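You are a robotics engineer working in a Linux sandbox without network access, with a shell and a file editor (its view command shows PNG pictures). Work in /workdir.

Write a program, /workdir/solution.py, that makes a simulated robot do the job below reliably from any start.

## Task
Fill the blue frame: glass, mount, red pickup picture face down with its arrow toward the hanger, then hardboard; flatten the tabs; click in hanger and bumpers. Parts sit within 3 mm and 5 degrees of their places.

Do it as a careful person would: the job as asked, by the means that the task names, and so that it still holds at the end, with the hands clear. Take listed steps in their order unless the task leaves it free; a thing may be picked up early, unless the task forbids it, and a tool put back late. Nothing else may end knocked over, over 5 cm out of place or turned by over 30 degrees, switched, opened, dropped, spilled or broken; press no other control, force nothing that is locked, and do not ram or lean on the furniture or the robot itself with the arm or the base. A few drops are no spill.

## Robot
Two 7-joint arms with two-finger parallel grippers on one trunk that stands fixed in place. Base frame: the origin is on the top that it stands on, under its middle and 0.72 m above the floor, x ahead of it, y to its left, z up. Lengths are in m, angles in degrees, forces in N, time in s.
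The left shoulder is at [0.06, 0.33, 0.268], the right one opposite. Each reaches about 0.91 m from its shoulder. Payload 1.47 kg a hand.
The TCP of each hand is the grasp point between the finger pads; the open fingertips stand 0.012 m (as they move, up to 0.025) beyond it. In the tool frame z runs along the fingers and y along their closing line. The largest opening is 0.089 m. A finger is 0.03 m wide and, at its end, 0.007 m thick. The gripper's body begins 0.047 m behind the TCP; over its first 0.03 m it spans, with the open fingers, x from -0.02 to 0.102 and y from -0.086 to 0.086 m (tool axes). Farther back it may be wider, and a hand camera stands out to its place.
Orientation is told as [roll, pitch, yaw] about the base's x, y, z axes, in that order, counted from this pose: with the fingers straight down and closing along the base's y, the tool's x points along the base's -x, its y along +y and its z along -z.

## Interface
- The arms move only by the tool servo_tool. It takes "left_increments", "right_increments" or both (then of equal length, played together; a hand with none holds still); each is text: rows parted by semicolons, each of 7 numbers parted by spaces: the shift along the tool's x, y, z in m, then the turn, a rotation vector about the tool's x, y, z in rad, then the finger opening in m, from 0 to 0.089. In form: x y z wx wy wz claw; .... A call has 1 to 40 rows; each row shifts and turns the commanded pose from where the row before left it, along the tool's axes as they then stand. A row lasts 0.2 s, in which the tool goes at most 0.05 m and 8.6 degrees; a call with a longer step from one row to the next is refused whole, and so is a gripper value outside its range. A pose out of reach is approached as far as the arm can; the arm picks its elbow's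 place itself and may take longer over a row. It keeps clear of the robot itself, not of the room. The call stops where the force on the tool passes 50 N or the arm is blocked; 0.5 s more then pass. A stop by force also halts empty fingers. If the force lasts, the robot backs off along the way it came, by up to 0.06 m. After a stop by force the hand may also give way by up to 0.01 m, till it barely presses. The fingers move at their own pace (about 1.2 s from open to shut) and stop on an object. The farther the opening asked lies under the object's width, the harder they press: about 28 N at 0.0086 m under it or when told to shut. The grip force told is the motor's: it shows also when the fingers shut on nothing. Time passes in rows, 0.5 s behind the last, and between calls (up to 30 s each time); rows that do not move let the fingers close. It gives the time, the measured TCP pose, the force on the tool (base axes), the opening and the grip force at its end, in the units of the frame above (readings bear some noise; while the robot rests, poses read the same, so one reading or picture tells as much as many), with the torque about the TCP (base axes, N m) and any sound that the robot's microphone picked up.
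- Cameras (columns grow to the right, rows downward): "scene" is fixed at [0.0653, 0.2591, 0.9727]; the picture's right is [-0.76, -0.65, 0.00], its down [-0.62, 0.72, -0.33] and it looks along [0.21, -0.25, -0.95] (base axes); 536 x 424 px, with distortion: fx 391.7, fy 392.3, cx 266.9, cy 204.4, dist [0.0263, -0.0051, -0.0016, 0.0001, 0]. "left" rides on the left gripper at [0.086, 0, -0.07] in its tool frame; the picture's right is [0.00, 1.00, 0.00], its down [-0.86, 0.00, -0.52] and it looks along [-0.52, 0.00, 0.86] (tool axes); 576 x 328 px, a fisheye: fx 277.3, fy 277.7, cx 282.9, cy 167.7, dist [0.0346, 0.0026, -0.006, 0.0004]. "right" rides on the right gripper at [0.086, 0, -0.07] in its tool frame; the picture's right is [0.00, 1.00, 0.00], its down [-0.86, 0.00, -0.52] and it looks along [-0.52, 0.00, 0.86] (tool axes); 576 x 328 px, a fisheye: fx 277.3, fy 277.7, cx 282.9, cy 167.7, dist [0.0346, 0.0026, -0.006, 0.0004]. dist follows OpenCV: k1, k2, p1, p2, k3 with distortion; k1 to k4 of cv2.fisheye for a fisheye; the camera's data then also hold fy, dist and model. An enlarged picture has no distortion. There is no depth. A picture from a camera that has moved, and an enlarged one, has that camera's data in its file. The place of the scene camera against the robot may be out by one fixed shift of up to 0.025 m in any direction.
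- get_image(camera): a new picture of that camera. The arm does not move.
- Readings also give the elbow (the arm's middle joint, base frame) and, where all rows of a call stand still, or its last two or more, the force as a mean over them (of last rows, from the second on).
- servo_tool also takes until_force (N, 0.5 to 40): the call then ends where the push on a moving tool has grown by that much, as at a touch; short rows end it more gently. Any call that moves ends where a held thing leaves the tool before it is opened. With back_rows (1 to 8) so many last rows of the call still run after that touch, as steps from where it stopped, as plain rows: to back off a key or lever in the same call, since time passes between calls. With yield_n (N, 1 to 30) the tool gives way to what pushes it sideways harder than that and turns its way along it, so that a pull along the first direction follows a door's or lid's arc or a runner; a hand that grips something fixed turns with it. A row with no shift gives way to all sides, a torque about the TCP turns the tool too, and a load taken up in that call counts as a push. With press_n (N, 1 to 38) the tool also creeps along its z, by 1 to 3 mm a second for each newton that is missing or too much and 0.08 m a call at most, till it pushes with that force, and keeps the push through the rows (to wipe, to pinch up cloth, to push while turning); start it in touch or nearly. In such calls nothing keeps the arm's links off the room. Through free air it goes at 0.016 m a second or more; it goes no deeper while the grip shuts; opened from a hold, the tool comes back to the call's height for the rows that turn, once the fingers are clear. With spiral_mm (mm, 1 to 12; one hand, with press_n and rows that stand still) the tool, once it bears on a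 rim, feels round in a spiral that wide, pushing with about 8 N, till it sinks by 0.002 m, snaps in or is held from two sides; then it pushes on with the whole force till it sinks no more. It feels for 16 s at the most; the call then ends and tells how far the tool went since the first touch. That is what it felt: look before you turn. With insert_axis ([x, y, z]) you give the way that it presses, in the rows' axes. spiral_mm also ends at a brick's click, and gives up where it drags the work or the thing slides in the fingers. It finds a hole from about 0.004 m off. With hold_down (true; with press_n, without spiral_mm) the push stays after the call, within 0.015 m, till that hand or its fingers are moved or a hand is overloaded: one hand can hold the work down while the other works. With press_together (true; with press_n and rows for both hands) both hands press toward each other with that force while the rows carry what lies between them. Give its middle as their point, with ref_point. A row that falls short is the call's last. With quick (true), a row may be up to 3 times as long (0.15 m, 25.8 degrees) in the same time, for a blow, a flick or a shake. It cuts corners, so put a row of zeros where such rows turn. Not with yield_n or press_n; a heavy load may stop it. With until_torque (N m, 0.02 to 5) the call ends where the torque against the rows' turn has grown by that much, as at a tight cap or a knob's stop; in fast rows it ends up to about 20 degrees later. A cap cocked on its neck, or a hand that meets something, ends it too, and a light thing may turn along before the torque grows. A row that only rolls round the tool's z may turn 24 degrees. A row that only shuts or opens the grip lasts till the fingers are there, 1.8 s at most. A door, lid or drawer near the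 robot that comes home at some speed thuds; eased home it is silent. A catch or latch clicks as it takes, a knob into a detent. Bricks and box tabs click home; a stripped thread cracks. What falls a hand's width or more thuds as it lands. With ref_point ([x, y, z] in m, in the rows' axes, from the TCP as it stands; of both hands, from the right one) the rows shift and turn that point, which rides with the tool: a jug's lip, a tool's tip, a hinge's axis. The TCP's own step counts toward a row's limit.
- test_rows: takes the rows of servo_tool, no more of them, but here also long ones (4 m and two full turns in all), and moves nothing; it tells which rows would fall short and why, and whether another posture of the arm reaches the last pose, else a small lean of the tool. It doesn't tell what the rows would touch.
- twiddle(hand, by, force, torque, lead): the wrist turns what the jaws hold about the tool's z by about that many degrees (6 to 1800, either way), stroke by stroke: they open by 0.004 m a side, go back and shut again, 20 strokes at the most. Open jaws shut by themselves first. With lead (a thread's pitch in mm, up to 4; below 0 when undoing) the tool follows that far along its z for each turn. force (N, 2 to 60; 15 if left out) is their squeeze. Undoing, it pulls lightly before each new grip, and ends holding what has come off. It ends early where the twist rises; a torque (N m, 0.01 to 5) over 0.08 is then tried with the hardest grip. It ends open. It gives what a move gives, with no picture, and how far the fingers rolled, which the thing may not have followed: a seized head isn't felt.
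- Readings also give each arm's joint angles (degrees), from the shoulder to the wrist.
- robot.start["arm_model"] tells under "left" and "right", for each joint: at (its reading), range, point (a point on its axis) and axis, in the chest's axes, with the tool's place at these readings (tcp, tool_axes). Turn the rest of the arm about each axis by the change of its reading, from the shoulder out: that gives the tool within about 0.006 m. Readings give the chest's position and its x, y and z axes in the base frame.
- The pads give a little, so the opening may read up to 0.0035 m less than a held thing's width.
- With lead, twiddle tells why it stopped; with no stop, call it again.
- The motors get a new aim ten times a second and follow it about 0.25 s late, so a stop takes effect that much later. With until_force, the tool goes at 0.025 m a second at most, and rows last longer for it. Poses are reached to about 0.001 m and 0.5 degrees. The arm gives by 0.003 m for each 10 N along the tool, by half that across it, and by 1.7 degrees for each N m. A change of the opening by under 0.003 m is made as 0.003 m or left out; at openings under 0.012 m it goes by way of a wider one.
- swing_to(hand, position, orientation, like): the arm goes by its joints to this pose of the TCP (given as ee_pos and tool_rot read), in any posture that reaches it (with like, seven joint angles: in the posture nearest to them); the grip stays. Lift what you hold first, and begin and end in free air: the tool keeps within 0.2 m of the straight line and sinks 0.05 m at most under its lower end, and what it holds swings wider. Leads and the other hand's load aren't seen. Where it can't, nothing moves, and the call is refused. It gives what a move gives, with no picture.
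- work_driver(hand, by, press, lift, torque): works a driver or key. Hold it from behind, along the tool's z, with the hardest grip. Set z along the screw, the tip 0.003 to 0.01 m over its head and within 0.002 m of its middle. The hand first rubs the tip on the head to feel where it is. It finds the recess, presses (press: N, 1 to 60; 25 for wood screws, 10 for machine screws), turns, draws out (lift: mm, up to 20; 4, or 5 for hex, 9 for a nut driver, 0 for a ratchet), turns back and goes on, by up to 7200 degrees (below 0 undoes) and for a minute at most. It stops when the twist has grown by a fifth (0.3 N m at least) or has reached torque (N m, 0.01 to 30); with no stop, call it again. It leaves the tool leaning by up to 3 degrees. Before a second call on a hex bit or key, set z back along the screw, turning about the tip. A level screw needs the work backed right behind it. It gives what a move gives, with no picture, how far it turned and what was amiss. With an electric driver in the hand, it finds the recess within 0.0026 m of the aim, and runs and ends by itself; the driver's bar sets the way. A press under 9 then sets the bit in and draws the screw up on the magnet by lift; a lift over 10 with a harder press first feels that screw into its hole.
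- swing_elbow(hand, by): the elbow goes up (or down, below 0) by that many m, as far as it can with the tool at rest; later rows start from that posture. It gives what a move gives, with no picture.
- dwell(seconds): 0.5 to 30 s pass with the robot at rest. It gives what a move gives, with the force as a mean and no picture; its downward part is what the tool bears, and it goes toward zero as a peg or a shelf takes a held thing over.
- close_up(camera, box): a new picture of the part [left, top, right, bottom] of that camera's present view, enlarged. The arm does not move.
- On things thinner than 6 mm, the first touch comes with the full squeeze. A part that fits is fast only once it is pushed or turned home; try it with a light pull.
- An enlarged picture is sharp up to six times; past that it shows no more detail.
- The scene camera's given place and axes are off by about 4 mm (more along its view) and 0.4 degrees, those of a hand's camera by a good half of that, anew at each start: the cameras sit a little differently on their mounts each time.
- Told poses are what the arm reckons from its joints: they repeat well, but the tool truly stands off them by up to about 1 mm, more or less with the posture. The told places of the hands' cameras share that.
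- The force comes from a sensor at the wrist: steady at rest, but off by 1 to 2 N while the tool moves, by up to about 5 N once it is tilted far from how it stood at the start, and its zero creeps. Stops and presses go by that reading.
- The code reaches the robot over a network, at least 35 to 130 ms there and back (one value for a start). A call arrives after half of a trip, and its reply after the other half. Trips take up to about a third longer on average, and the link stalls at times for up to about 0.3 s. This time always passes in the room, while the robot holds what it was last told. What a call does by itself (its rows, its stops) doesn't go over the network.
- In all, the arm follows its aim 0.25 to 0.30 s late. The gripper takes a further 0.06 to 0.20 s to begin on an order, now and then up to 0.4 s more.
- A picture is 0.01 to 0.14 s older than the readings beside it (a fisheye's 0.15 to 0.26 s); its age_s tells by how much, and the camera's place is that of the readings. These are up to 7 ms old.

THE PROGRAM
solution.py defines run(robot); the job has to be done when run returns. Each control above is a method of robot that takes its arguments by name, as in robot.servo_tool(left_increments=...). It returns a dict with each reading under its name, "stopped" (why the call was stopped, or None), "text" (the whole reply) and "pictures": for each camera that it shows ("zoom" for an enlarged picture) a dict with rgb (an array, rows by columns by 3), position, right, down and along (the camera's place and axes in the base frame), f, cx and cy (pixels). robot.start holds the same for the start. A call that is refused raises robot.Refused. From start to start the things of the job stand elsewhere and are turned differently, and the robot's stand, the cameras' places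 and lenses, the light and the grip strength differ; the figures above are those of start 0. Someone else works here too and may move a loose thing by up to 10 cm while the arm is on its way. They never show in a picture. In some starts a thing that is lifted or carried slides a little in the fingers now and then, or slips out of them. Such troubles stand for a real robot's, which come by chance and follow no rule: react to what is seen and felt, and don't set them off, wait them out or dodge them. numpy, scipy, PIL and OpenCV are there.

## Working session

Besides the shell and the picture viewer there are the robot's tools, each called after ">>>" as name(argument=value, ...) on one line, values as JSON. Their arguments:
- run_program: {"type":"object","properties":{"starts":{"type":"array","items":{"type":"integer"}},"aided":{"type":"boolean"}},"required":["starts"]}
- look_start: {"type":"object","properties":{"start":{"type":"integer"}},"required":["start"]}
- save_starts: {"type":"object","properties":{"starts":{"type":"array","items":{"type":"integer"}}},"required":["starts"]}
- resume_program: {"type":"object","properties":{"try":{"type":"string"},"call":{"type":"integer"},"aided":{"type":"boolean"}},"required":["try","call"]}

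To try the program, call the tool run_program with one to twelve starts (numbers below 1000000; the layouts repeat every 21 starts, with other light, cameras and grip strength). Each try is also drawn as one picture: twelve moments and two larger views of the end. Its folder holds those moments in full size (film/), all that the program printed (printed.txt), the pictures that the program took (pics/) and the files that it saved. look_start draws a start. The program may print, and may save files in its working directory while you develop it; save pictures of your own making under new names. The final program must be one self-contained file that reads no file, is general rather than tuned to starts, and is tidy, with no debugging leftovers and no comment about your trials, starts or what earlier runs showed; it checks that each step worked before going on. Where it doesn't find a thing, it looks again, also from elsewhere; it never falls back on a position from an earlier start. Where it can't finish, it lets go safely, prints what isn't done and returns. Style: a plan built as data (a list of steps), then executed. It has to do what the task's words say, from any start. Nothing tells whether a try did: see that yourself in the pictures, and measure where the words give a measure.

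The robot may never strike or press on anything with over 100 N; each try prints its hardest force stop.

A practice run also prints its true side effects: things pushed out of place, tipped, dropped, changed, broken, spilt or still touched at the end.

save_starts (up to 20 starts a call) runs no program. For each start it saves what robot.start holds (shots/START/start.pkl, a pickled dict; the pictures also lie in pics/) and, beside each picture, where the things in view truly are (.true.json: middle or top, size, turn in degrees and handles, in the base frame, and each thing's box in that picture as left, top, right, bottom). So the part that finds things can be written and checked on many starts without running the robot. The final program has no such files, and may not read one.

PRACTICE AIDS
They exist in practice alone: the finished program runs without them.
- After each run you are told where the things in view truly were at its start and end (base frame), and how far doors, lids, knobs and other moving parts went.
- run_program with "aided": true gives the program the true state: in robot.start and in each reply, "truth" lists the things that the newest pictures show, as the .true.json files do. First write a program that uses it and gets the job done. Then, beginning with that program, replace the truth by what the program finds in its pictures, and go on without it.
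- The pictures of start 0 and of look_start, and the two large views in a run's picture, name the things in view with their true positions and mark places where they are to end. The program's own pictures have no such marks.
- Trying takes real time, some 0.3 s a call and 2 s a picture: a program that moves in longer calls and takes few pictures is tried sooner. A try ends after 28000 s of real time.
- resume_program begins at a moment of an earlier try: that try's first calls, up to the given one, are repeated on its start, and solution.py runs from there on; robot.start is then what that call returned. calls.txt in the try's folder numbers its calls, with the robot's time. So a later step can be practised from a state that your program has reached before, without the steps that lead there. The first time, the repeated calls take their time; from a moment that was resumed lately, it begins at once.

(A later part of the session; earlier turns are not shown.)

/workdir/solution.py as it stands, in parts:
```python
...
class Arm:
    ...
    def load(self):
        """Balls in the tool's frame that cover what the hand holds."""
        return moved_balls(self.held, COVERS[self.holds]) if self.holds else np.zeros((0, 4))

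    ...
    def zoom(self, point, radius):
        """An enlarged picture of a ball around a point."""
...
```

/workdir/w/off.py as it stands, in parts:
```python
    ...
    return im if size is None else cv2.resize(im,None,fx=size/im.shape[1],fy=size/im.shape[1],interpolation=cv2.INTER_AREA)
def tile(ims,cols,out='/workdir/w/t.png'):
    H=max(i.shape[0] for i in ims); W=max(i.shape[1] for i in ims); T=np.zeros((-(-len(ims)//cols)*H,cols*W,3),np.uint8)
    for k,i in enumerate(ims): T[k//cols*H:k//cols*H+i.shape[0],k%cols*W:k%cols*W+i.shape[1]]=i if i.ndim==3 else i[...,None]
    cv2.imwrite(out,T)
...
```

>>> run_program(starts=[230,231,232,233,234,235,236,237,238,239])

```text
start 230: the program ran to its end; ended at 991 s after 617 calls; force stops 0; side effects: none; picture: runs/057_start230/film.png
truly, at the start (base frame, m): blue frame middle [0.316, 0.021, 0.011], turned -79.0 degrees; glass pane middle [0.332, 0.285, 0.069], turned 90.0 degrees; window mount middle [0.294, 0.285, 0.069], turned 90.0 degrees; red pickup picture middle [0.256, 0.285, 0.069], turned 90.0 degrees; small hardboard back middle [0.218, 0.285, 0.069], turned 90.0 degrees; wall bumper middle [0.138, -0.091, 0.008], turned 159.0 degrees; wall bumper middle [0.177, -0.192, 0.008], turned 134.0 degrees; wall bumper middle [0.181, -0.154, 0.008], turned -23.0 degrees; wall bumper middle [0.279, -0.29, 0.008], turned -121.0 degrees; brass hanger middle [0.409, -0.17, 0.006], turned -100.0 degrees; right steel tab middle [0.333, -0.07, 0.026], turned to 100.0 degrees (shut 0.0, open 100.0); left steel tab middle [0.299, 0.112, 0.026], turned to 100.0 degrees (shut 0.0, open 100.0); far left steel tab middle [0.373, 0.083, 0.026], turned to 100.0 degrees (shut 0.0, open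 100.0); near right steel tab middle [0.258, -0.041, 0.026], turned to 100.0 degrees (shut 0.0, open 100.0); near left steel tab middle [0.24, 0.058, 0.026], turned to 100.0 degrees (shut 0.0, open 100.0)
truly, at the end (base frame, m): blue frame middle [0.32, 0.022, 0.011], turned -78.0 degrees; glass pane middle [0.32, 0.022, 0.011], turned 102.0 degrees; window mount middle [0.32, 0.022, 0.013], turned 102.0 degrees; red pickup picture middle [0.32, 0.022, 0.014], turned -78.0 degrees; small hardboard back middle [0.319, 0.023, 0.016], turned 102.0 degrees; wall bumper middle [0.225, 0.105, 0.022], turned 155.0 degrees; wall bumper middle [0.267, -0.093, 0.022], turned 131.0 degrees; wall bumper middle [0.415, -0.061, 0.022], turned -12.0 degrees; wall bumper middle [0.374, 0.136, 0.022], turned -125.0 degrees; brass hanger middle [0.245, 0.006, 0.022], turned 102.0 degrees; scrap tray middle [0.29, -0.5, 0.013], turned 90.0 degrees; far left steel tab middle [0.368, 0.083, 0.019], turned to -0.0 degrees (shut 0.0, open 100.0); left steel tab middle [0.303, 0.104, 0.019], turned to -0.0 degrees (shut 0.0, open 100.0)
truly, parts that move: right steel tab turns from 0 (shut) to 100 (open) degrees: 100 at the start, -0 to 100 on the way, -0 at the end; left steel tab turns from 0 (shut) to 100 (open) degrees: 100 at the start, -0 to 100 on the way, -0 at the end; far left steel tab turns from 0 (shut) to 100 (open) degrees: 100 at the start, -0 to 100 on the way, -0 at the end; near right steel tab turns from 0 (shut) to 100 (open) degrees: 100 at the start, -0 to 100 on the way, -0 at the end; near left steel tab turns from 0 (shut) to 100 (open) degrees: 100 at the start, -0 to 100 on the way, -0 at the end; far right steel tab turns from 0 (shut) to 100 (open)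 degrees: 100 at the start, -0 to 100 on the way, -0 at the end
The frame is filled, and its tabs, hanger and bumpers are in place.

start 231: the program ran to its end; ended at 1039 s after 693 calls; force stops 0; side effects: none; picture: runs/057_start231/film.png
truly, at the start (base frame, m): blue frame middle [0.3, 0.075, 0.011], turned 179.0 degrees; glass pane middle [0.332, 0.285, 0.069], turned 90.0 degrees; window mount middle [0.294, 0.285, 0.069], turned 90.0 degrees; red pickup picture middle [0.256, 0.285, 0.069], turned 90.0 degrees; small hardboard back middle [0.218, 0.285, 0.069], turned 90.0 degrees; wall bumper middle [0.144, -0.129, 0.008], turned -71.0 degrees; wall bumper middle [0.31, -0.357, 0.008], turned 170.0 degrees; wall bumper middle [0.133, -0.286, 0.008], turned 4.0 degrees; wall bumper middle [0.369, -0.196, 0.008], turned 125.0 degrees; brass hanger middle [0.391, -0.161, 0.006], turned -6.0 degrees; near left steel tab middle [0.352, 0.141, 0.026], turned to 100.0 degrees (shut 0.0, open 100.0); far left steel tab middle [0.348, 0.006, 0.026], turned to 100.0 degrees (shut 0.0, open 100.0); near right steel tab middle [0.252, 0.144, 0.026], turned to 100.0 degrees (shut 0.0, open 100.0); far right steel tab middle [0.248, 0.008, 0.026], turned to 100.0 degrees (shut 0.0, open 100.0); right steel tab middle [0.207, 0.077, 0.026], turned to 100.0 degrees (shut 0.0, open 100.0)
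truly, at the end (base frame, m): blue frame middle [0.303, 0.077, 0.011], turned 178.0 degrees; glass pane middle [0.304, 0.077, 0.011], turned -2.0 degrees; window mount middle [0.302, 0.076, 0.013], turned 178.0 degrees; red pickup picture middle [0.303, 0.076, 0.014], turned 178.0 degrees; small hardboard back middle [0.302, 0.076, 0.016], turned 178.0 degrees; wall bumper middle [0.206, 0.157, 0.022], turned -72.0 degrees; wall bumper middle [0.199, 0.005, 0.022], turned 169.0 degrees; wall bumper middle [0.407, 0.148, 0.022], turned 2.0 degrees; wall bumper middle [0.401, -0.004, 0.022], turned 124.0 degrees; brass hanger middle [0.307, 0.154, 0.022], turned 178.0 degrees; scrap tray middle [0.29, -0.5, 0.013], turned 90.0 degrees; left steel tab middle [0.387, 0.073, 0.019], turned to -0.0 degrees (shut 0.0, open 100.0)
truly, parts that move: near left steel tab turns from 0 (shut) to 100 (open) degrees: 100 at the start, -0 to 100 on the way, -0 at the end; far left steel tab turns from 0 (shut) to 100 (open) degrees: 100 at the start, -0 to 100 on the way, -0 at the end; near right steel tab turns from 0 (shut) to 100 (open) degrees: 100 at the start, -0 to 100 on the way, -0 at the end; far right steel tab turns from 0 (shut) to 100 (open) degrees: 100 at the start, -0 to 100 on the way, -0 at the end; right steel tab turns from 0 (shut) to 100 (open) degrees: 100 at the start, -0 to 100 on the way, -0 at the end; left steel tab turns from 0 (shut) to 100 (open) degrees: 100 at the start, -0 to 100 on the way, -0 at the end
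The frame is filled, and its tabs, hanger and bumpers are in place.

start 232: the program ran to its end; ended at 887 s after 571 calls; force stops 0; side effects: none; picture: runs/057_start232/film.png
truly, at the start (base frame, m): blue frame middle [0.291, 0.015, 0.011], turned 90.0 degrees; glass pane middle [0.332, 0.285, 0.069], turned 90.0 degrees; window mount middle [0.294, 0.285, 0.069], turned 90.0 degrees; red pickup picture middle [0.256, 0.285, 0.069], turned 90.0 degrees; small hardboard back middle [0.218, 0.285, 0.069], turned 90.0 degrees; wall bumper middle [0.413, -0.022, 0.008], turned -126.0 degrees; wall bumper middle [0.175, -0.276, 0.008], turned 2.0 degrees; wall bumper middle [0.328, -0.33, 0.008], turned -95.0 degrees; wall bumper middle [0.382, -0.18, 0.008], turned -19.0 degrees; brass hanger middle [0.117, 0.066, 0.006], turned 112.0 degrees; left steel tab middle [0.292, -0.078, 0.026], turned to 100.0 degrees (shut 0.0, open 100.0); right steel tab middle [0.291, 0.108, 0.026], turned to 100.0 degrees (shut 0.0, open 100.0); far left steel tab middle [0.224, -0.036, 0.026], turned to 100.0 degrees (shut 0.0, open 100.0); far right steel tab middle [0.223, 0.064, 0.026], turned to 100.0 degrees (shut 0.0, open 100.0)
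truly, at the end (base frame, m): blue frame middle [0.294, 0.016, 0.011], turned 90.0 degrees; glass pane middle [0.295, 0.017, 0.011], turned 90.0 degrees; window mount middle [0.293, 0.016, 0.013], turned 91.0 degrees; red pickup picture middle [0.294, 0.016, 0.014], turned 91.0 degrees; small hardboard back middle [0.293, 0.016, 0.016], turned 90.0 degrees; wall bumper middle [0.219, -0.085, 0.022], turned -126.0 degrees; wall bumper middle [0.371, -0.084, 0.022], turned 3.0 degrees; wall bumper middle [0.369, 0.118, 0.022], turned -96.0 degrees; wall bumper middle [0.217, 0.117, 0.022], turned -18.0 degrees; brass hanger middle [0.371, 0.017, 0.022], turned -90.0 degrees; scrap tray middle [0.29, -0.5, 0.013], turned 90.0 degrees; right steel tab middle [0.293, 0.1, 0.019], turned to -0.0 degrees (shut 0.0, open 100.0); near right steel tab middle [0.353, 0.067, 0.019], turned to -0.0 degrees (shut 0.0, open 100.0)
truly, parts that move: left steel tab turns from 0 (shut) to 100 (open) degrees: 100 at the start, -0 to 100 on the way, -0 at the end; right steel tab turns from 0 (shut) to 100 (open) degrees: 100 at the start, -0 to 100 on the way, -0 at the end; far left steel tab turns from 0 (shut) to 100 (open) degrees: 100 at the start, -0 to 100 on the way, -0 at the end; far right steel tab turns from 0 (shut) to 100 (open) degrees: 100 at the start, -0 to 100 on the way, -0 at the end; near right steel tab turns from 0 (shut) to 100 (open) degrees: 100 at the start, -0 to 100 on the way, -0 at the end; near left steel tab turns from 0 (shut) to 100 (open) degrees: 100 at the start, -0 to 100 on the way, -0 at the end
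The frame is filled, and its tabs, hanger and bumpers are in place.

start 233: the program ran to its end; ended at 911 s after 578 calls; force stops 0; side effects: none; picture: runs/057_start233/film.png
truly, at the start (base frame, m): blue frame middle [0.262, 0.029, 0.011], turned 111.0 degrees; glass pane middle [0.332, 0.285, 0.069], turned 90.0 degrees; window mount middle [0.294, 0.285, 0.069], turned 90.0 degrees; red pickup picture middle [0.256, 0.285, 0.069], turned 90.0 degrees; small hardboard back middle [0.218, 0.285, 0.069], turned 90.0 degrees; wall bumper middle [0.433, -0.1, 0.008], turned 128.0 degrees; wall bumper middle [0.42, -0.19, 0.008], turned 145.0 degrees; wall bumper middle [0.384, -0.212, 0.008], turned 21.0 degrees; wall bumper middle [0.361, -0.306, 0.008], turned 119.0 degrees; brass hanger middle [0.252, -0.34, 0.006], turned -45.0 degrees; left steel tab middle [0.296, -0.058, 0.026], turned to 100.0 degrees (shut 0.0, open 100.0); far left steel tab middle [0.217, -0.042, 0.026], turned to 100.0 degrees (shut 0.0, open 100.0); right steel tab middle [0.228, 0.115, 0.026], turned to 100.0 degrees (shut 0.0, open 100.0); far right steel tab middle [0.181, 0.051, 0.026], turned to 100.0 degrees (shut 0.0, open 100.0)
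truly, at the end (base frame, m): blue frame middle [0.263, 0.03, 0.011], turned 111.0 degrees; glass pane middle [0.263, 0.03, 0.011], turned 111.0 degrees; window mount middle [0.262, 0.029, 0.013], turned 111.0 degrees; red pickup picture middle [0.262, 0.03, 0.014], turned 111.0 degrees; small hardboard back middle [0.262, 0.03, 0.016], turned 111.0 degrees; wall bumper middle [0.228, -0.092, 0.022], turned 134.0 degrees; wall bumper middle [0.156, 0.097, 0.022], turned 151.0 degrees; wall bumper middle [0.37, -0.038, 0.022], turned 27.0 degrees; wall bumper middle [0.299, 0.151, 0.022], turned 126.0 degrees; brass hanger middle [0.335, 0.057, 0.022], turned 110.0 degrees; scrap tray middle [0.29, -0.5, 0.013], turned 90.0 degrees; near right steel tab middle [0.301, 0.097, 0.019], turned to -0.0 degrees (shut 0.0, open 100.0)
truly, parts that move: left steel tab turns from 0 (shut) to 100 (open) degrees: 100 at the start, -0 to 100 on the way, -0 at the end; far left steel tab turns from 0 (shut) to 100 (open) degrees: 100 at the start, -0 to 100 on the way, -0 at the end; right steel tab turns from 0 (shut) to 100 (open) degrees: 100 at the start, -0 to 100 on the way, -0 at the end; far right steel tab turns from 0 (shut) to 100 (open) degrees: 100 at the start, -0 to 100 on the way, -0 at the end; near right steel tab turns from 0 (shut) to 100 (open) degrees: 100 at the start, -0 to 100 on the way, -0 at the end; near left steel tab turns from 0 (shut) to 100 (open) degrees: 100 at the start, -0 to 100 on the way, -0 at the end
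The frame is filled, and its tabs, hanger and bumpers are in place.

start 234: the program ran to its end; ended at 1129 s after 691 calls; force stops 0; side effects: none; picture: runs/057_start234/film.png
truly, at the start (base frame, m): blue frame middle [0.295, 0.01, 0.011], turned 90.0 degrees; glass pane middle [0.332, 0.285, 0.069], turned 90.0 degrees; window mount middle [0.294, 0.285, 0.069], turned 90.0 degrees; red pickup picture middle [0.256, 0.285, 0.069], turned 90.0 degrees; small hardboard back middle [0.218, 0.285, 0.069], turned 90.0 degrees; wall bumper middle [0.18, 0.037, 0.008], turned -172.0 degrees; wall bumper middle [0.424, -0.144, 0.008], turned -40.0 degrees; wall bumper middle [0.379, -0.148, 0.008], turned -78.0 degrees; wall bumper middle [0.292, -0.309, 0.008], turned -168.0 degrees; brass hanger middle [0.127, -0.254, 0.006], turned 106.0 degrees; near right steel tab middle [0.363, 0.06, 0.026], turned to 100.0 degrees (shut 0.0, open 100.0); right steel tab middle [0.295, 0.103, 0.026], turned to 100.0 degrees (shut 0.0, open 100.0); left steel tab middle [0.295, -0.083, 0.026], turned to 100.0 degrees (shut 0.0, open 100.0); far left steel tab middle [0.227, -0.04, 0.026], turned to 100.0 degrees (shut 0.0, open 100.0); far right steel tab middle [0.227, 0.06, 0.026], turned to 100.0 degrees (shut 0.0, open 100.0)
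truly, at the end (base frame, m): blue frame middle [0.298, 0.012, 0.011], turned 90.0 degrees; glass pane middle [0.299, 0.011, 0.011], turned 90.0 degrees; window mount middle [0.297, 0.012, 0.013], turned 90.0 degrees; red pickup picture middle [0.298, 0.011, 0.014], turned 90.0 degrees; small hardboard back middle [0.297, 0.012, 0.016], turned 90.0 degrees; wall bumper middle [0.373, -0.09, 0.022], turned -172.0 degrees; wall bumper middle [0.221, -0.089, 0.022], turned -40.0 degrees; wall bumper middle [0.222, 0.113, 0.022], turned -78.0 degrees; wall bumper middle [0.374, 0.112, 0.022], turned -160.0 degrees; brass hanger middle [0.375, 0.011, 0.022], turned -90.0 degrees; scrap tray middle [0.29, -0.502, 0.013], turned 90.0 degrees; right steel tab middle [0.298, 0.096, 0.019], turned to -0.0 degrees (shut 0.0, open 100.0)
truly, parts that move: near right steel tab turns from 0 (shut) to 100 (open) degrees: 100 at the start, -0 to 100 on the way, -0 at the end; right steel tab turns from 0 (shut) to 100 (open) degrees: 100 at the start, -0 to 100 on the way, -0 at the end; left steel tab turns from 0 (shut) to 100 (open) degrees: 100 at the start, -0 to 100 on the way, -0 at the end; far left steel tab turns from 0 (shut) to 100 (open) degrees: 100 at the start, -0 to 100 on the way, -0 at the end; far right steel tab turns from 0 (shut) to 100 (open) degrees: 100 at the start, -0 to 100 on the way, -0 at the end; near left steel tab turns from 0 (shut) to 100 (open) degrees: 100 at the start, -0 to 100 on the way, -0 at the end
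The frame is filled, and its tabs, hanger and bumpers are in place.

start 235: the program ran to its end; ended at 852 s after 577 calls; force stops 0; side effects: none; picture: runs/057_start235/film.png
truly, at the start (base frame, m): blue frame middle [0.295, 0.01, 0.011], turned 90.0 degrees; glass pane middle [0.332, 0.285, 0.069], turned 90.0 degrees; window mount middle [0.294, 0.285, 0.069], turned 90.0 degrees; red pickup picture middle [0.256, 0.285, 0.069], turned 90.0 degrees; small hardboard back middle [0.218, 0.285, 0.069], turned 90.0 degrees; wall bumper middle [0.389, -0.174, 0.008], turned -91.0 degrees; wall bumper middle [0.146, -0.228, 0.008], turned 132.0 degrees; wall bumper middle [0.194, -0.208, 0.008], turned -108.0 degrees; wall bumper middle [0.187, -0.254, 0.008], turned 74.0 degrees; brass hanger middle [0.178, -0.151, 0.006], turned 9.0 degrees; left steel tab middle [0.295, -0.083, 0.026], turned to 100.0 degrees (shut 0.0, open 100.0); right steel tab middle [0.295, 0.103, 0.026], turned to 100.0 degrees (shut 0.0, open 100.0); far left steel tab middle [0.227, -0.04, 0.026], turned to 100.0 degrees (shut 0.0, open 100.0); far right steel tab middle [0.227, 0.06, 0.026], turned to 100.0 degrees (shut 0.0, open 100.0); scrap tray middle [0.29, -0.5, 0.013], turned 90.0 degrees
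truly, at the end (base frame, m): blue frame middle [0.297, 0.011, 0.011], turned 90.0 degrees; glass pane middle [0.297, 0.012, 0.011], turned 90.0 degrees; window mount middle [0.296, 0.012, 0.013], turned 90.0 degrees; red pickup picture middle [0.297, 0.012, 0.014], turned 90.0 degrees; small hardboard back middle [0.296, 0.011, 0.016], turned 90.0 degrees; wall bumper middle [0.221, -0.09, 0.022], turned -90.0 degrees; wall bumper middle [0.373, -0.09, 0.022], turned 132.0 degrees; wall bumper middle [0.373, 0.112, 0.022], turned -108.0 degrees; wall bumper middle [0.221, 0.112, 0.022], turned 74.0 degrees; brass hanger middle [0.374, 0.011, 0.022], turned 90.0 degrees; scrap tray middle [0.29, -0.5, 0.013], turned 90.0 degrees; right steel tab middle [0.297, 0.095, 0.019], turned to -0.0 degrees (shut 0.0, open 100.0)
truly, parts that move: left steel tab turns from 0 (shut) to 100 (open) degrees: 100 at the start, -0 to 100 on the way, -0 at the end; right steel tab turns from 0 (shut) to 100 (open) degrees: 100 at the start, -0 to 100 on the way, -0 at the end; far left steel tab turns from 0 (shut) to 100 (open) degrees: 100 at the start, -0 to 100 on the way, -0 at the end; far right steel tab turns from 0 (shut) to 100 (open) degrees: 100 at the start, -0 to 100 on the way, -0 at the end; near right steel tab turns from 0 (shut) to 100 (open) degrees: 100 at the start, -0 to 100 on the way, -0 at the end; near left steel tab turns from 0 (shut) to 100 (open) degrees: 100 at the start, -0 to 100 on the way, -0 at the end
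The frame is filled, and its tabs, hanger and bumpers are in place.

start 236: the program ran to its end; ended at 1057 s after 686 calls; force stops 0; side effects: none; picture: runs/057_start236/film.png
truly, at the start (base frame, m): blue frame middle [0.265, 0.025, 0.011], turned -179.0 degrees; glass pane middle [0.332, 0.285, 0.069], turned 90.0 degrees; window mount middle [0.294, 0.285, 0.069], turned 90.0 degrees; red pickup picture middle [0.256, 0.285, 0.069], turned 90.0 degrees; small hardboard back middle [0.218, 0.285, 0.069], turned 90.0 degrees; wall bumper middle [0.417, 0.054, 0.008], turned -155.0 degrees; wall bumper middle [0.306, -0.314, 0.008], turned 97.0 degrees; wall bumper middle [0.42, -0.028, 0.008], turned -13.0 degrees; wall bumper middle [0.389, -0.173, 0.008], turned -114.0 degrees; brass hanger middle [0.255, -0.325, 0.006], turned -58.0 degrees; near left steel tab middle [0.315, 0.094, 0.026], turned to 100.0 degrees (shut 0.0, open 100.0); far left steel tab middle [0.316, -0.042, 0.026], turned to 100.0 degrees (shut 0.0, open 100.0); near right steel tab middle [0.215, 0.092, 0.026], turned to 100.0 degrees (shut 0.0, open 100.0); far right steel tab middle [0.216, -0.043, 0.026], turned to 100.0 degrees (shut 0.0, open 100.0); right steel tab middle [0.173, 0.024, 0.026], turned to 100.0 degrees (shut 0.0, open 100.0)
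truly, at the end (base frame, m): blue frame middle [0.268, 0.024, 0.011], turned 178.0 degrees; glass pane middle [0.269, 0.025, 0.011], turned -2.0 degrees; window mount middle [0.268, 0.025, 0.013], turned -2.0 degrees; red pickup picture middle [0.268, 0.025, 0.014], turned 178.0 degrees; small hardboard back middle [0.268, 0.025, 0.016], turned 178.0 degrees; wall bumper middle [0.372, 0.097, 0.022], turned -157.0 degrees; wall bumper middle [0.367, -0.055, 0.022], turned -41.0 degrees; wall bumper middle [0.17, 0.104, 0.022], turned -14.0 degrees; wall bumper middle [0.165, -0.048, 0.022], turned -113.0 degrees; brass hanger middle [0.271, 0.101, 0.022], turned 178.0 degrees; scrap tray middle [0.29, -0.5, 0.013], turned 90.0 degrees; near left steel tab middle [0.32, 0.081, 0.019], turned to -0.0 degrees (shut 0.0, open 100.0)
truly, parts that move: near left steel tab turns from 0 (shut) to 100 (open) degrees: 100 at the start, -0 to 100 on the way, -0 at the end; far left steel tab turns from 0 (shut) to 100 (open) degrees: 100 at the start, -0 to 100 on the way, -0 at the end; near right steel tab turns from 0 (shut) to 100 (open) degrees: 100 at the start, -0 to 100 on the way, -0 at the end; far right steel tab turns from 0 (shut) to 100 (open) degrees: 100 at the start, -0 to 100 on the way, -0 at the end; right steel tab turns from 0 (shut) to 100 (open) degrees: 100 at the start, -0 to 100 on the way, -0 at the end; left steel tab turns from 0 (shut) to 100 (open) degrees: 100 at the start, -0 to 100 on the way, -0 at the end
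The frame is filled, and its tabs, hanger and bumpers are in place.

start 237: the program ran to its end; ended at 889 s after 564 calls; force stops 0; side effects: none; picture: runs/057_start237/film.png
truly, at the start (base frame, m): blue frame middle [0.295, 0.01, 0.011], turned 90.0 degrees; glass pane middle [0.332, 0.285, 0.069], turned 90.0 degrees; window mount middle [0.294, 0.285, 0.069], turned 90.0 degrees; red pickup picture middle [0.256, 0.285, 0.069], turned 90.0 degrees; small hardboard back middle [0.218, 0.285, 0.069], turned 90.0 degrees; wall bumper middle [0.166, -0.153, 0.008], turned -147.0 degrees; wall bumper middle [0.433, -0.025, 0.008], turned 64.0 degrees; wall bumper middle [0.336, -0.334, 0.008], turned 132.0 degrees; wall bumper middle [0.157, -0.104, 0.008], turned 4.0 degrees; brass hanger middle [0.131, 0.0, 0.006], turned -109.0 degrees; left steel tab middle [0.295, -0.083, 0.026], turned to 100.0 degrees (shut 0.0, open 100.0); far left steel tab middle [0.227, -0.04, 0.026], turned to 100.0 degrees (shut 0.0, open 100.0); right steel tab middle [0.295, 0.103, 0.026], turned to 100.0 degrees (shut 0.0, open 100.0); far right steel tab middle [0.227, 0.06, 0.026], turned to 100.0 degrees (shut 0.0, open 100.0)
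truly, at the end (base frame, m): blue frame middle [0.297, 0.011, 0.011], turned 90.0 degrees; glass pane middle [0.298, 0.012, 0.011], turned 90.0 degrees; window mount middle [0.297, 0.012, 0.013], turned 90.0 degrees; red pickup picture middle [0.297, 0.011, 0.014], turned 90.0 degrees; small hardboard back middle [0.296, 0.011, 0.016], turned 90.0 degrees; wall bumper middle [0.374, 0.112, 0.022], turned -148.0 degrees; wall bumper middle [0.221, -0.089, 0.022], turned 64.0 degrees; wall bumper middle [0.222, 0.113, 0.022], turned 132.0 degrees; wall bumper middle [0.373, -0.09, 0.022], turned 4.0 degrees; brass hanger middle [0.374, 0.011, 0.022], turned 90.0 degrees; scrap tray middle [0.29, -0.5, 0.013], turned 90.0 degrees; right steel tab middle [0.298, 0.095, 0.019], turned to -0.0 degrees (shut 0.0, open 100.0)
truly, parts that move: left steel tab turns from 0 (shut) to 100 (open) degrees: 100 at the start, -0 to 100 on the way, -0 at the end; far left steel tab turns from 0 (shut) to 100 (open) degrees: 100 at the start, -0 to 100 on the way, -0 at the end; right steel tab turns from 0 (shut) to 100 (open) degrees: 100 at the start, -0 to 100 on the way, -0 at the end; far right steel tab turns from 0 (shut) to 100 (open) degrees: 100 at the start, -0 to 100 on the way, -0 at the end; near left steel tab turns from 0 (shut) to 100 (open) degrees: 100 at the start, -0 to 100 on the way, -0 at the end; near right steel tab turns from 0 (shut) to 100 (open) degrees: 100 at the start, -0 to 100 on the way, -0 at the end
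The frame is filled, and its tabs, hanger and bumpers are in place.

start 238: the program ran to its end; ended at 860 s after 565 calls; force stops 0; side effects: none; picture: runs/057_start238/film.png
truly, at the start (base frame, m): blue frame middle [0.253, 0.03, 0.011], turned 92.0 degrees; glass pane middle [0.332, 0.285, 0.069], turned 90.0 degrees; window mount middle [0.294, 0.285, 0.069], turned 90.0 degrees; red pickup picture middle [0.256, 0.285, 0.069], turned 90.0 degrees; small hardboard back middle [0.218, 0.285, 0.069], turned 90.0 degrees; wall bumper middle [0.388, -0.196, 0.008], turned 74.0 degrees; wall bumper middle [0.388, 0.002, 0.01], turned -68.0 degrees; wall bumper middle [0.435, 0.18, 0.008], turned 107.0 degrees; wall bumper middle [0.423, 0.024, 0.008], turned -17.0 degrees; brass hanger middle [0.372, -0.303, 0.006], turned -53.0 degrees; left steel tab middle [0.256, -0.062, 0.026], turned to 100.0 degrees (shut 0.0, open 100.0); right steel tab middle [0.25, 0.123, 0.026], turned to 100.0 degrees (shut 0.0, open 100.0); far left steel tab middle [0.187, -0.022, 0.026], turned to 100.0 degrees (shut 0.0, open 100.0); far right steel tab middle [0.183, 0.078, 0.026], turned to 100.0 degrees (shut 0.0, open 100.0)
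truly, at the end (base frame, m): blue frame middle [0.255, 0.029, 0.011], turned 92.0 degrees; glass pane middle [0.256, 0.03, 0.011], turned 92.0 degrees; window mount middle [0.255, 0.03, 0.013], turned 92.0 degrees; red pickup picture middle [0.255, 0.029, 0.014], turned 92.0 degrees; small hardboard back middle [0.254, 0.03, 0.016], turned 92.0 degrees; wall bumper middle [0.328, 0.133, 0.022], turned 77.0 degrees; wall bumper middle [0.335, -0.069, 0.022], turned -66.0 degrees; wall bumper middle [0.183, -0.074, 0.022], turned 109.0 degrees; wall bumper middle [0.176, 0.128, 0.022], turned -15.0 degrees; brass hanger middle [0.332, 0.032, 0.022], turned 92.0 degrees; scrap tray middle [0.29, -0.5, 0.013], turned 90.0 degrees; right steel tab middle [0.252, 0.113, 0.019], turned to -0.0 degrees (shut 0.0, open 100.0); near right steel tab middle [0.313, 0.082, 0.019], turned to -0.0 degrees (shut 0.0, open 100.0)
truly, parts that move: left steel tab turns from 0 (shut) to 100 (open) degrees: 100 at the start, -0 to 100 on the way, -0 at the end; right steel tab turns from 0 (shut) to 100 (open) degrees: 100 at the start, -0 to 100 on the way, -0 at the end; far left steel tab turns from 0 (shut) to 100 (open) degrees: 100 at the start, -0 to 100 on the way, -0 at the end; far right steel tab turns from 0 (shut) to 100 (open) degrees: 100 at the start, -0 to 100 on the way, -0 at the end; near left steel tab turns from 0 (shut) to 100 (open) degrees: 100 at the start, 0 to 100 on the way, -0 at the end; near right steel tab turns from 0 (shut) to 100 (open) degrees: 100 at the start, -0 to 100 on the way, -0 at the end
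The frame is filled, and its tabs, hanger and bumpers are in place.

start 239: the program ran to its end; ended at 943 s after 595 calls; force stops 0; side effects: none; picture: runs/057_start239/film.png
truly, at the start (base frame, m): blue frame middle [0.257, 0.042, 0.011], turned 108.0 degrees; glass pane middle [0.332, 0.285, 0.069], turned 90.0 degrees; window mount middle [0.294, 0.285, 0.069], turned 90.0 degrees; red pickup picture middle [0.256, 0.285, 0.069], turned 90.0 degrees; small hardboard back middle [0.218, 0.285, 0.069], turned 90.0 degrees; wall bumper middle [0.356, -0.145, 0.008], turned -139.0 degrees; wall bumper middle [0.28, -0.369, 0.008], turned -67.0 degrees; wall bumper middle [0.396, -0.19, 0.008], turned 101.0 degrees; wall bumper middle [0.399, -0.232, 0.008], turned -173.0 degrees; brass hanger middle [0.169, -0.224, 0.006], turned -127.0 degrees; left steel tab middle [0.285, -0.047, 0.026], turned to 100.0 degrees (shut 0.0, open 100.0); near left steel tab middle [0.337, 0.015, 0.026], turned to 100.0 degrees (shut 0.0, open 100.0); near right steel tab middle [0.307, 0.11, 0.026], turned to 100.0 degrees (shut 0.0, open 100.0); right steel tab middle [0.229, 0.13, 0.026], turned to 100.0 degrees (shut 0.0, open 100.0); far left steel tab middle [0.208, -0.026, 0.026], turned to 100.0 degrees (shut 0.0, open 100.0); far right steel tab middle [0.177, 0.069, 0.026], turned to 100.0 degrees (shut 0.0, open 100.0)
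truly, at the end (base frame, m): blue frame middle [0.261, 0.042, 0.011], turned 108.0 degrees; glass pane middle [0.261, 0.043, 0.011], turned 108.0 degrees; window mount middle [0.26, 0.042, 0.013], turned 108.0 degrees; red pickup picture middle [0.26, 0.042, 0.014], turned 108.0 degrees; small hardboard back middle [0.26, 0.042, 0.016], turned 108.0 degrees; wall bumper middle [0.219, -0.077, 0.022], turned 50.0 degrees; wall bumper middle [0.364, -0.031, 0.022], turned -65.0 degrees; wall bumper middle [0.303, 0.162, 0.022], turned 103.0 degrees; wall bumper middle [0.158, 0.116, 0.022], turned -170.0 degrees; brass hanger middle [0.334, 0.066, 0.022], turned 108.0 degrees; scrap tray middle [0.29, -0.5, 0.013], turned 90.0 degrees; near right steel tab middle [0.302, 0.108, 0.019], turned to -0.0 degrees (shut 0.0, open 100.0); right steel tab middle [0.235, 0.122, 0.019], turned to -0.0 degrees (shut 0.0, open 100.0)
truly, parts that move: left steel tab turns from 0 (shut) to 100 (open) degrees: 100 at the start, -0 to 100 on the way, -0 at the end; near left steel tab turns from 0 (shut) to 100 (open) degrees: 100 at the start, -0 to 100 on the way, -0 at the end; near right steel tab turns from 0 (shut) to 100 (open) degrees: 100 at the start, -0 to 100 on the way, -0 at the end; right steel tab turns from 0 (shut) to 100 (open) degrees: 100 at the start, -0 to 100 on the way, -0 at the end; far left steel tab turns from 0 (shut) to 100 (open) degrees: 100 at the start, -0 to 100 on the way, -0 at the end; far right steel tab turns from 0 (shut) to 100 (open) degrees: 100 at the start, -0 to 100 on the way, -0 at the end
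The frame is filled, and its tabs, hanger and bumpers are in place.
```

```bash
cd /workdir && cmp solution.py runs/057_start239/solution.py && echo same; grep -nE 'DEV|log\(|pickle|open\(|truth' solution.py | grep -v np.log; python - <<'E'
import numpy as np,itertools
D={230:((320,22,-78),[(320,22),(320,22),(320,22),(319,23)],[(225,105),(267,-93),(415,-61),(374,136)],(245,6)),
231:((303,77,178),[(304,77),(302,76),(303,76),(302,76)],[(206,157),(199,5),(407,148),(401,-4)],(307,154)),
232:((294,16,90),[(295,17),(293,16),(294,16),(293,16)],[(219,-85),(371,-84),(369,118),(217,117)],(371,17)),
233:((263,30,111),[(263,30),(262,29),(262,30),(262,30)],[(228,-92),(156,97),(370,-38),(299,151)],(335,57)),
234:((298,12,90),[(299,11),(297,12),(298,11),(297,12)],[(373,-90),(221,-89),(222,113),(374,112)],(375,11)),
235:((297,11,90),[(297,12),(296,12),(297,12),(296,11)],[(221,-90),(373,-90),(373,112),(221,112)],(374,11)),
236:((268,24,178),[(269,25),(268,25),(268,25),(268,25)],[(372,97),(367,-55),(170,104),(165,-48)],(271,101)),
237:((297,11,90),[(298,12),(297,12),(297,11),(296,11)],[(374,112),(221,-89),(222,113),(373,-90)],(374,11)),
238:((255,29,92),[(256,30),(255,30),(255,29),(254,30)],[(328,133),(335,-69),(183,-74),(176,128)],(332,32)),
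239:((261,42,108),[(261,43),(260,42),(260,42),(260,42)],[(219,-77),(364,-31),(303,162),(158,116)],(334,66))}
for s,(f,S,B,H) in D.items():
    loc=lambda p:(complex(*p)-complex(*f[:2]))*np.exp(-1j*np.radians(f[2]))
    print(s,'sheets %.1f'%max(abs(loc(p)) for p in S),'bumpers %.1f'%max(abs(complex(abs(loc(p).real)-101,abs(loc(p).imag)-76)) for p in B),'hanger %.1f'%abs(loc(H)+77j))
E
python - <<'E'
import glob,json,cv2,numpy as np,os
for s in range(230,240):
    F=sorted(glob.glob(f'/workdir/runs/057_start{s}/pics/*zoom.json'),key=lambda f:int(os.path.basename(f).split('_')[0]))
    J=[json.load(open(f)) for f in F]; z=[j['position'][2] for j in J]
    hi=[k for k in range(42,len(z)-5) if min(z[k:k+5])>0.33 and z[k-1]<=0.33]
    print(s,len(F),[(k,os.path.basename(F[k])) for k in hi])
E
```

```text
same
230 sheets 1.4 bumpers 0.9 hanger 0.3
231 sheets 1.4 bumpers 1.5 hanger 1.3
232 sheets 1.4 bumpers 1.4 hanger 1.0
233 sheets 1.4 bumpers 1.4 hanger 0.6
234 sheets 1.4 bumpers 1.4 hanger 1.0
235 sheets 1.4 bumpers 0.0 hanger 0.0
236 sheets 1.4 bumpers 0.9 hanger 0.3
237 sheets 1.4 bumpers 1.4 hanger 0.0
238 sheets 1.4 bumpers 0.9 hanger 0.3
239 sheets 1.0 bumpers 1.5 hanger 0.3
230 81 []
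231 86 []
232 74 []
233 86 []
234 102 [(65, '552_zoom.json')]
235 74 []
236 99 [(55, '491_zoom.json')]
237 74 []
238 74 []
239 76 []
```

View /workdir/runs/057_start234/film.png

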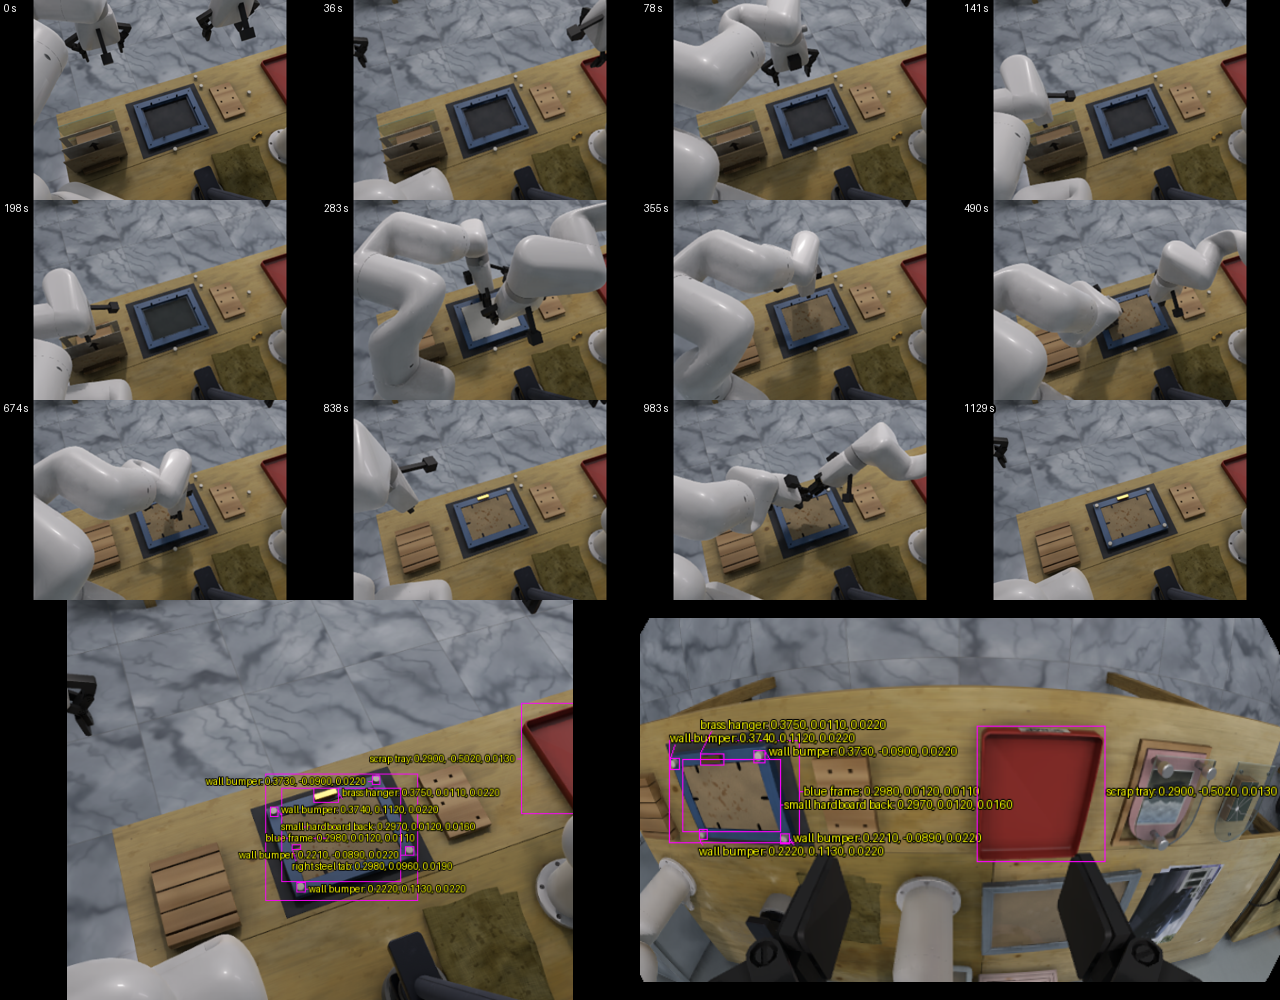

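```bash
cd /workdir && python - <<'E'
import glob,json,cv2,numpy as np,os
rows=[]
for s,ks in ((234,[59,60,62,63,64,77,78,80,81,82]),(236,[50,52,53,54,67,68,70,71,72,73]),(231,None),(233,None)):
    F=sorted(glob.glob(f'/workdir/runs/057_start{s}/pics/*zoom.json'),key=lambda f:int(os.path.basename(f).split('_')[0]))
    out=[]
    for k,f in enumerate(F):
        if k<39: continue
        j=json.load(open(f)); h,w=cv2.imread(f[:-4]+'png').shape[:2]
        r=np.array(j['along'])+np.array(j['right'])*(w/2-j['cx'])/j['f']+np.array(j['down'])*(h/2-j['cy'])/j['f']; p=np.array(j['position'])
        q=p+r*(0.01-p[2])/r[2]; out.append('%d:%s(%d,%d)'%(k,os.path.basename(f).split('_')[0],*np.clip(q[:2]*100,-99,99)))
    print(s,' '.join(out))
    if ks:
        I=[]
        for k in ks:
            im=cv2.resize(cv2.imread(F[k][:-4]+'png'),(250,250)); cv2.putText(im,f'{s} {k}',(4,18),0,.6,(0,255,255),2); I.append(im)
        rows+=[np.hstack(I[:5]),np.hstack(I[5:])]
cv2.imwrite('/workdir/w/t.png',np.vstack(rows))
E
```

```text
234 39:236(28,0) 40:313(28,0) 41:389(29,1) 42:393(13,-24) 43:399(12,-24) 44:404(13,-24) 45:415(13,-25) 46:429(28,1) 47:432(28,0) 48:434(30,1) 49:438(29,0) 50:445(35,-99) 51:449(43,12) 52:457(37,2) 53:458(37,-3) 54:485(17,3) 55:487(17,3) 56:489(17,3) 57:494(18,3) 58:500(36,-8) 59:501(32,-6) 60:530(29,-31) 61:534(29,-30) 62:536(29,-31) 63:542(28,-30) 64:549(29,0) 65:552(26,28) 66:554(25,26) 67:556(27,25) 68:558(25,27) 69:560(25,3) 70:562(27,2) 71:565(27,-28) 72:567(25,-27) 73:569(26,-25) 74:571(26,-28) 75:573(25,-4) 76:575(26,-2) 77:579(24,-39) 78:583(24,-39) 79:587(24,-39) 80:595(25,-38) 81:602(25,-38) 82:617(28,1) 83:619(29,0) 84:621(30,1) 85:625(29,0) 86:631(31,99) 87:635(43,12) 88:644(37,11) 89:645(42,11) 90:667(38,-14) 91:669(37,-15) 92:671(37,-14) 93:676(37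,-14) 94:682(22,11) 95:683(26,11) 96:705(42,-14) 97:707(42,-14) 98:709(42,-14) 99:713(42,-14) 100:720(22,-8) 101:721(26,-8)
236 39:234(26,2) 40:324(26,2) 41:403(26,2) 42:405(26,-33) 43:409(25,-33) 44:414(25,-32) 45:418(26,-32) 46:425(32,97) 47:429(18,-20) 48:439(28,10) 49:440(21,10) 50:469(31,-31) 51:473(30,-31) 52:475(30,-31) 53:482(30,-31) 54:489(25,2) 55:491(26,28) 56:493(25,26) 57:495(27,25) 58:497(25,27) 59:499(25,3) 60:502(27,2) 61:505(27,-27) 62:507(25,-27) 63:509(26,-25) 64:511(26,-27) 65:513(25,-4) 66:515(26,-2) 67:519(42,5) 68:522(41,5) 69:524(41,5) 70:528(41,5) 71:534(37,9) 72:535(41,9) 73:559(42,-2) 74:561(42,-3) 75:563(41,-2) 76:567(41,-2) 77:573(17,10) 78:574(21,10) 79:601(39,-17) 80:603(38,-18) 81:605(38,-17) 82:609(38,-17) 83:616(17,-4) 84:617(21,-5) 85:641(36,-27) 86:643(36,-28) 87:645(36,-27) 88:650(36,-26) 89:659(36,-27) 90:666(36,-26) 91:680(26,3) 92:682(25,1) 93:684(26,2) 94:689(26,2) 95:695(34,-99) 96:699(23,-11) 97:707(36,-4) 98:709(31,-4)
231 39:241(29,7) 40:318(29,7) 41:402(29,7) 42:404(40,-16) 43:406(39,-17) 44:408(39,-15) 45:413(39,-15) 46:420(39,-14) 47:427(32,97) 48:431(3,-45) 49:442(31,15) 50:443(24,15) 51:468(14,-28) 52:473(13,-27) 53:477(13,-29) 54:517(14,-27) 55:531(29,8) 56:533(31,7) 57:536(29,6) 58:540(31,7) 59:546(41,14) 60:547(46,14) 61:575(14,-12) 62:579(13,-12) 63:583(14,-13) 64:590(13,-13) 65:597(20,15) 66:598(23,16) 67:620(31,-35) 68:624(30,-36) 69:627(30,-35) 70:631(30,-35) 71:637(20,0) 72:638(24,0) 73:661(37,-19) 74:663(37,-20) 75:665(36,-19) 76:669(36,-19) 77:674(36,-21) 78:681(35,-19) 79:689(36,-19) 80:703(29,8) 81:705(31,7) 82:707(29,7) 83:712(30,7) 84:719(40,0) 85:720(44,0)
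233 39:108(26,2) 40:111(26,28) 41:113(28,28) 42:118(33,34) 43:129(22,1) 44:155(29,35) 45:164(22,1) 46:189(26,35) 47:198(22,1) 48:221(25,3) 49:225(22,35) 50:234(22,1) 51:258(25,2) 52:336(25,2) 53:417(25,2) 54:420(26,-34) 55:424(25,-34) 56:428(25,-34) 57:435(25,-33) 58:441(31,99) 59:445(18,-20) 60:453(34,4) 61:454(31,10) 62:479(38,-21) 63:481(38,-20) 64:483(38,-21) 65:488(37,-21) 66:494(37,-3) 67:495(41,-3) 68:518(36,-30) 69:520(36,-30) 70:522(35,-30) 71:526(35,-30) 72:532(30,15) 73:533(33,17) 74:556(42,-19) 75:558(41,-18) 76:560(41,-19) 77:565(41,-18) 78:571(16,9) 79:572(20,10) 80:594(43,-10) 81:596(43,-9) 82:599(43,-10) 83:603(42,-9) 84:609(23,-9) 85:610(27,-8)
```

View /workdir/w/t.png

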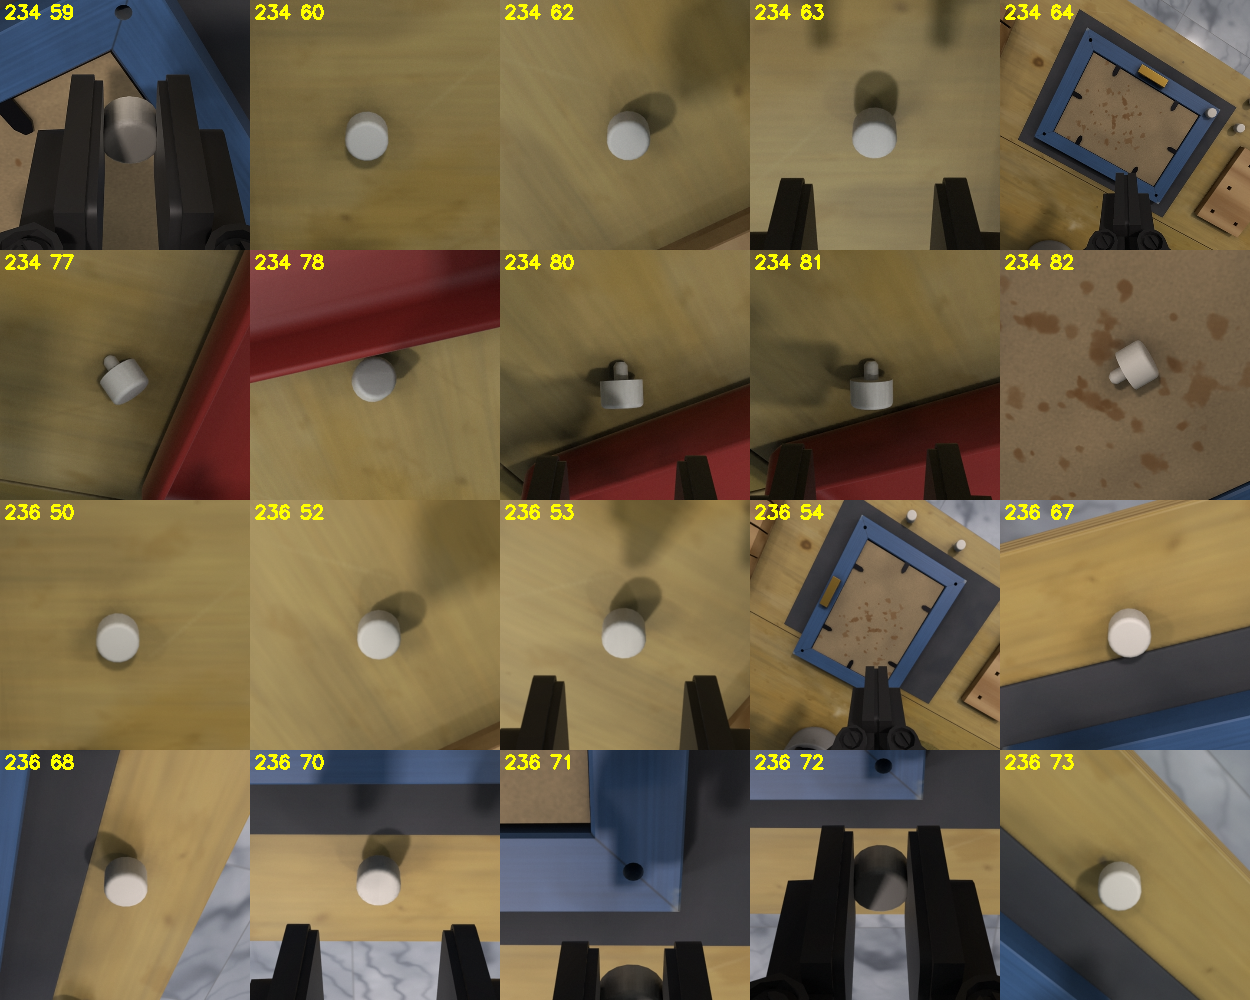

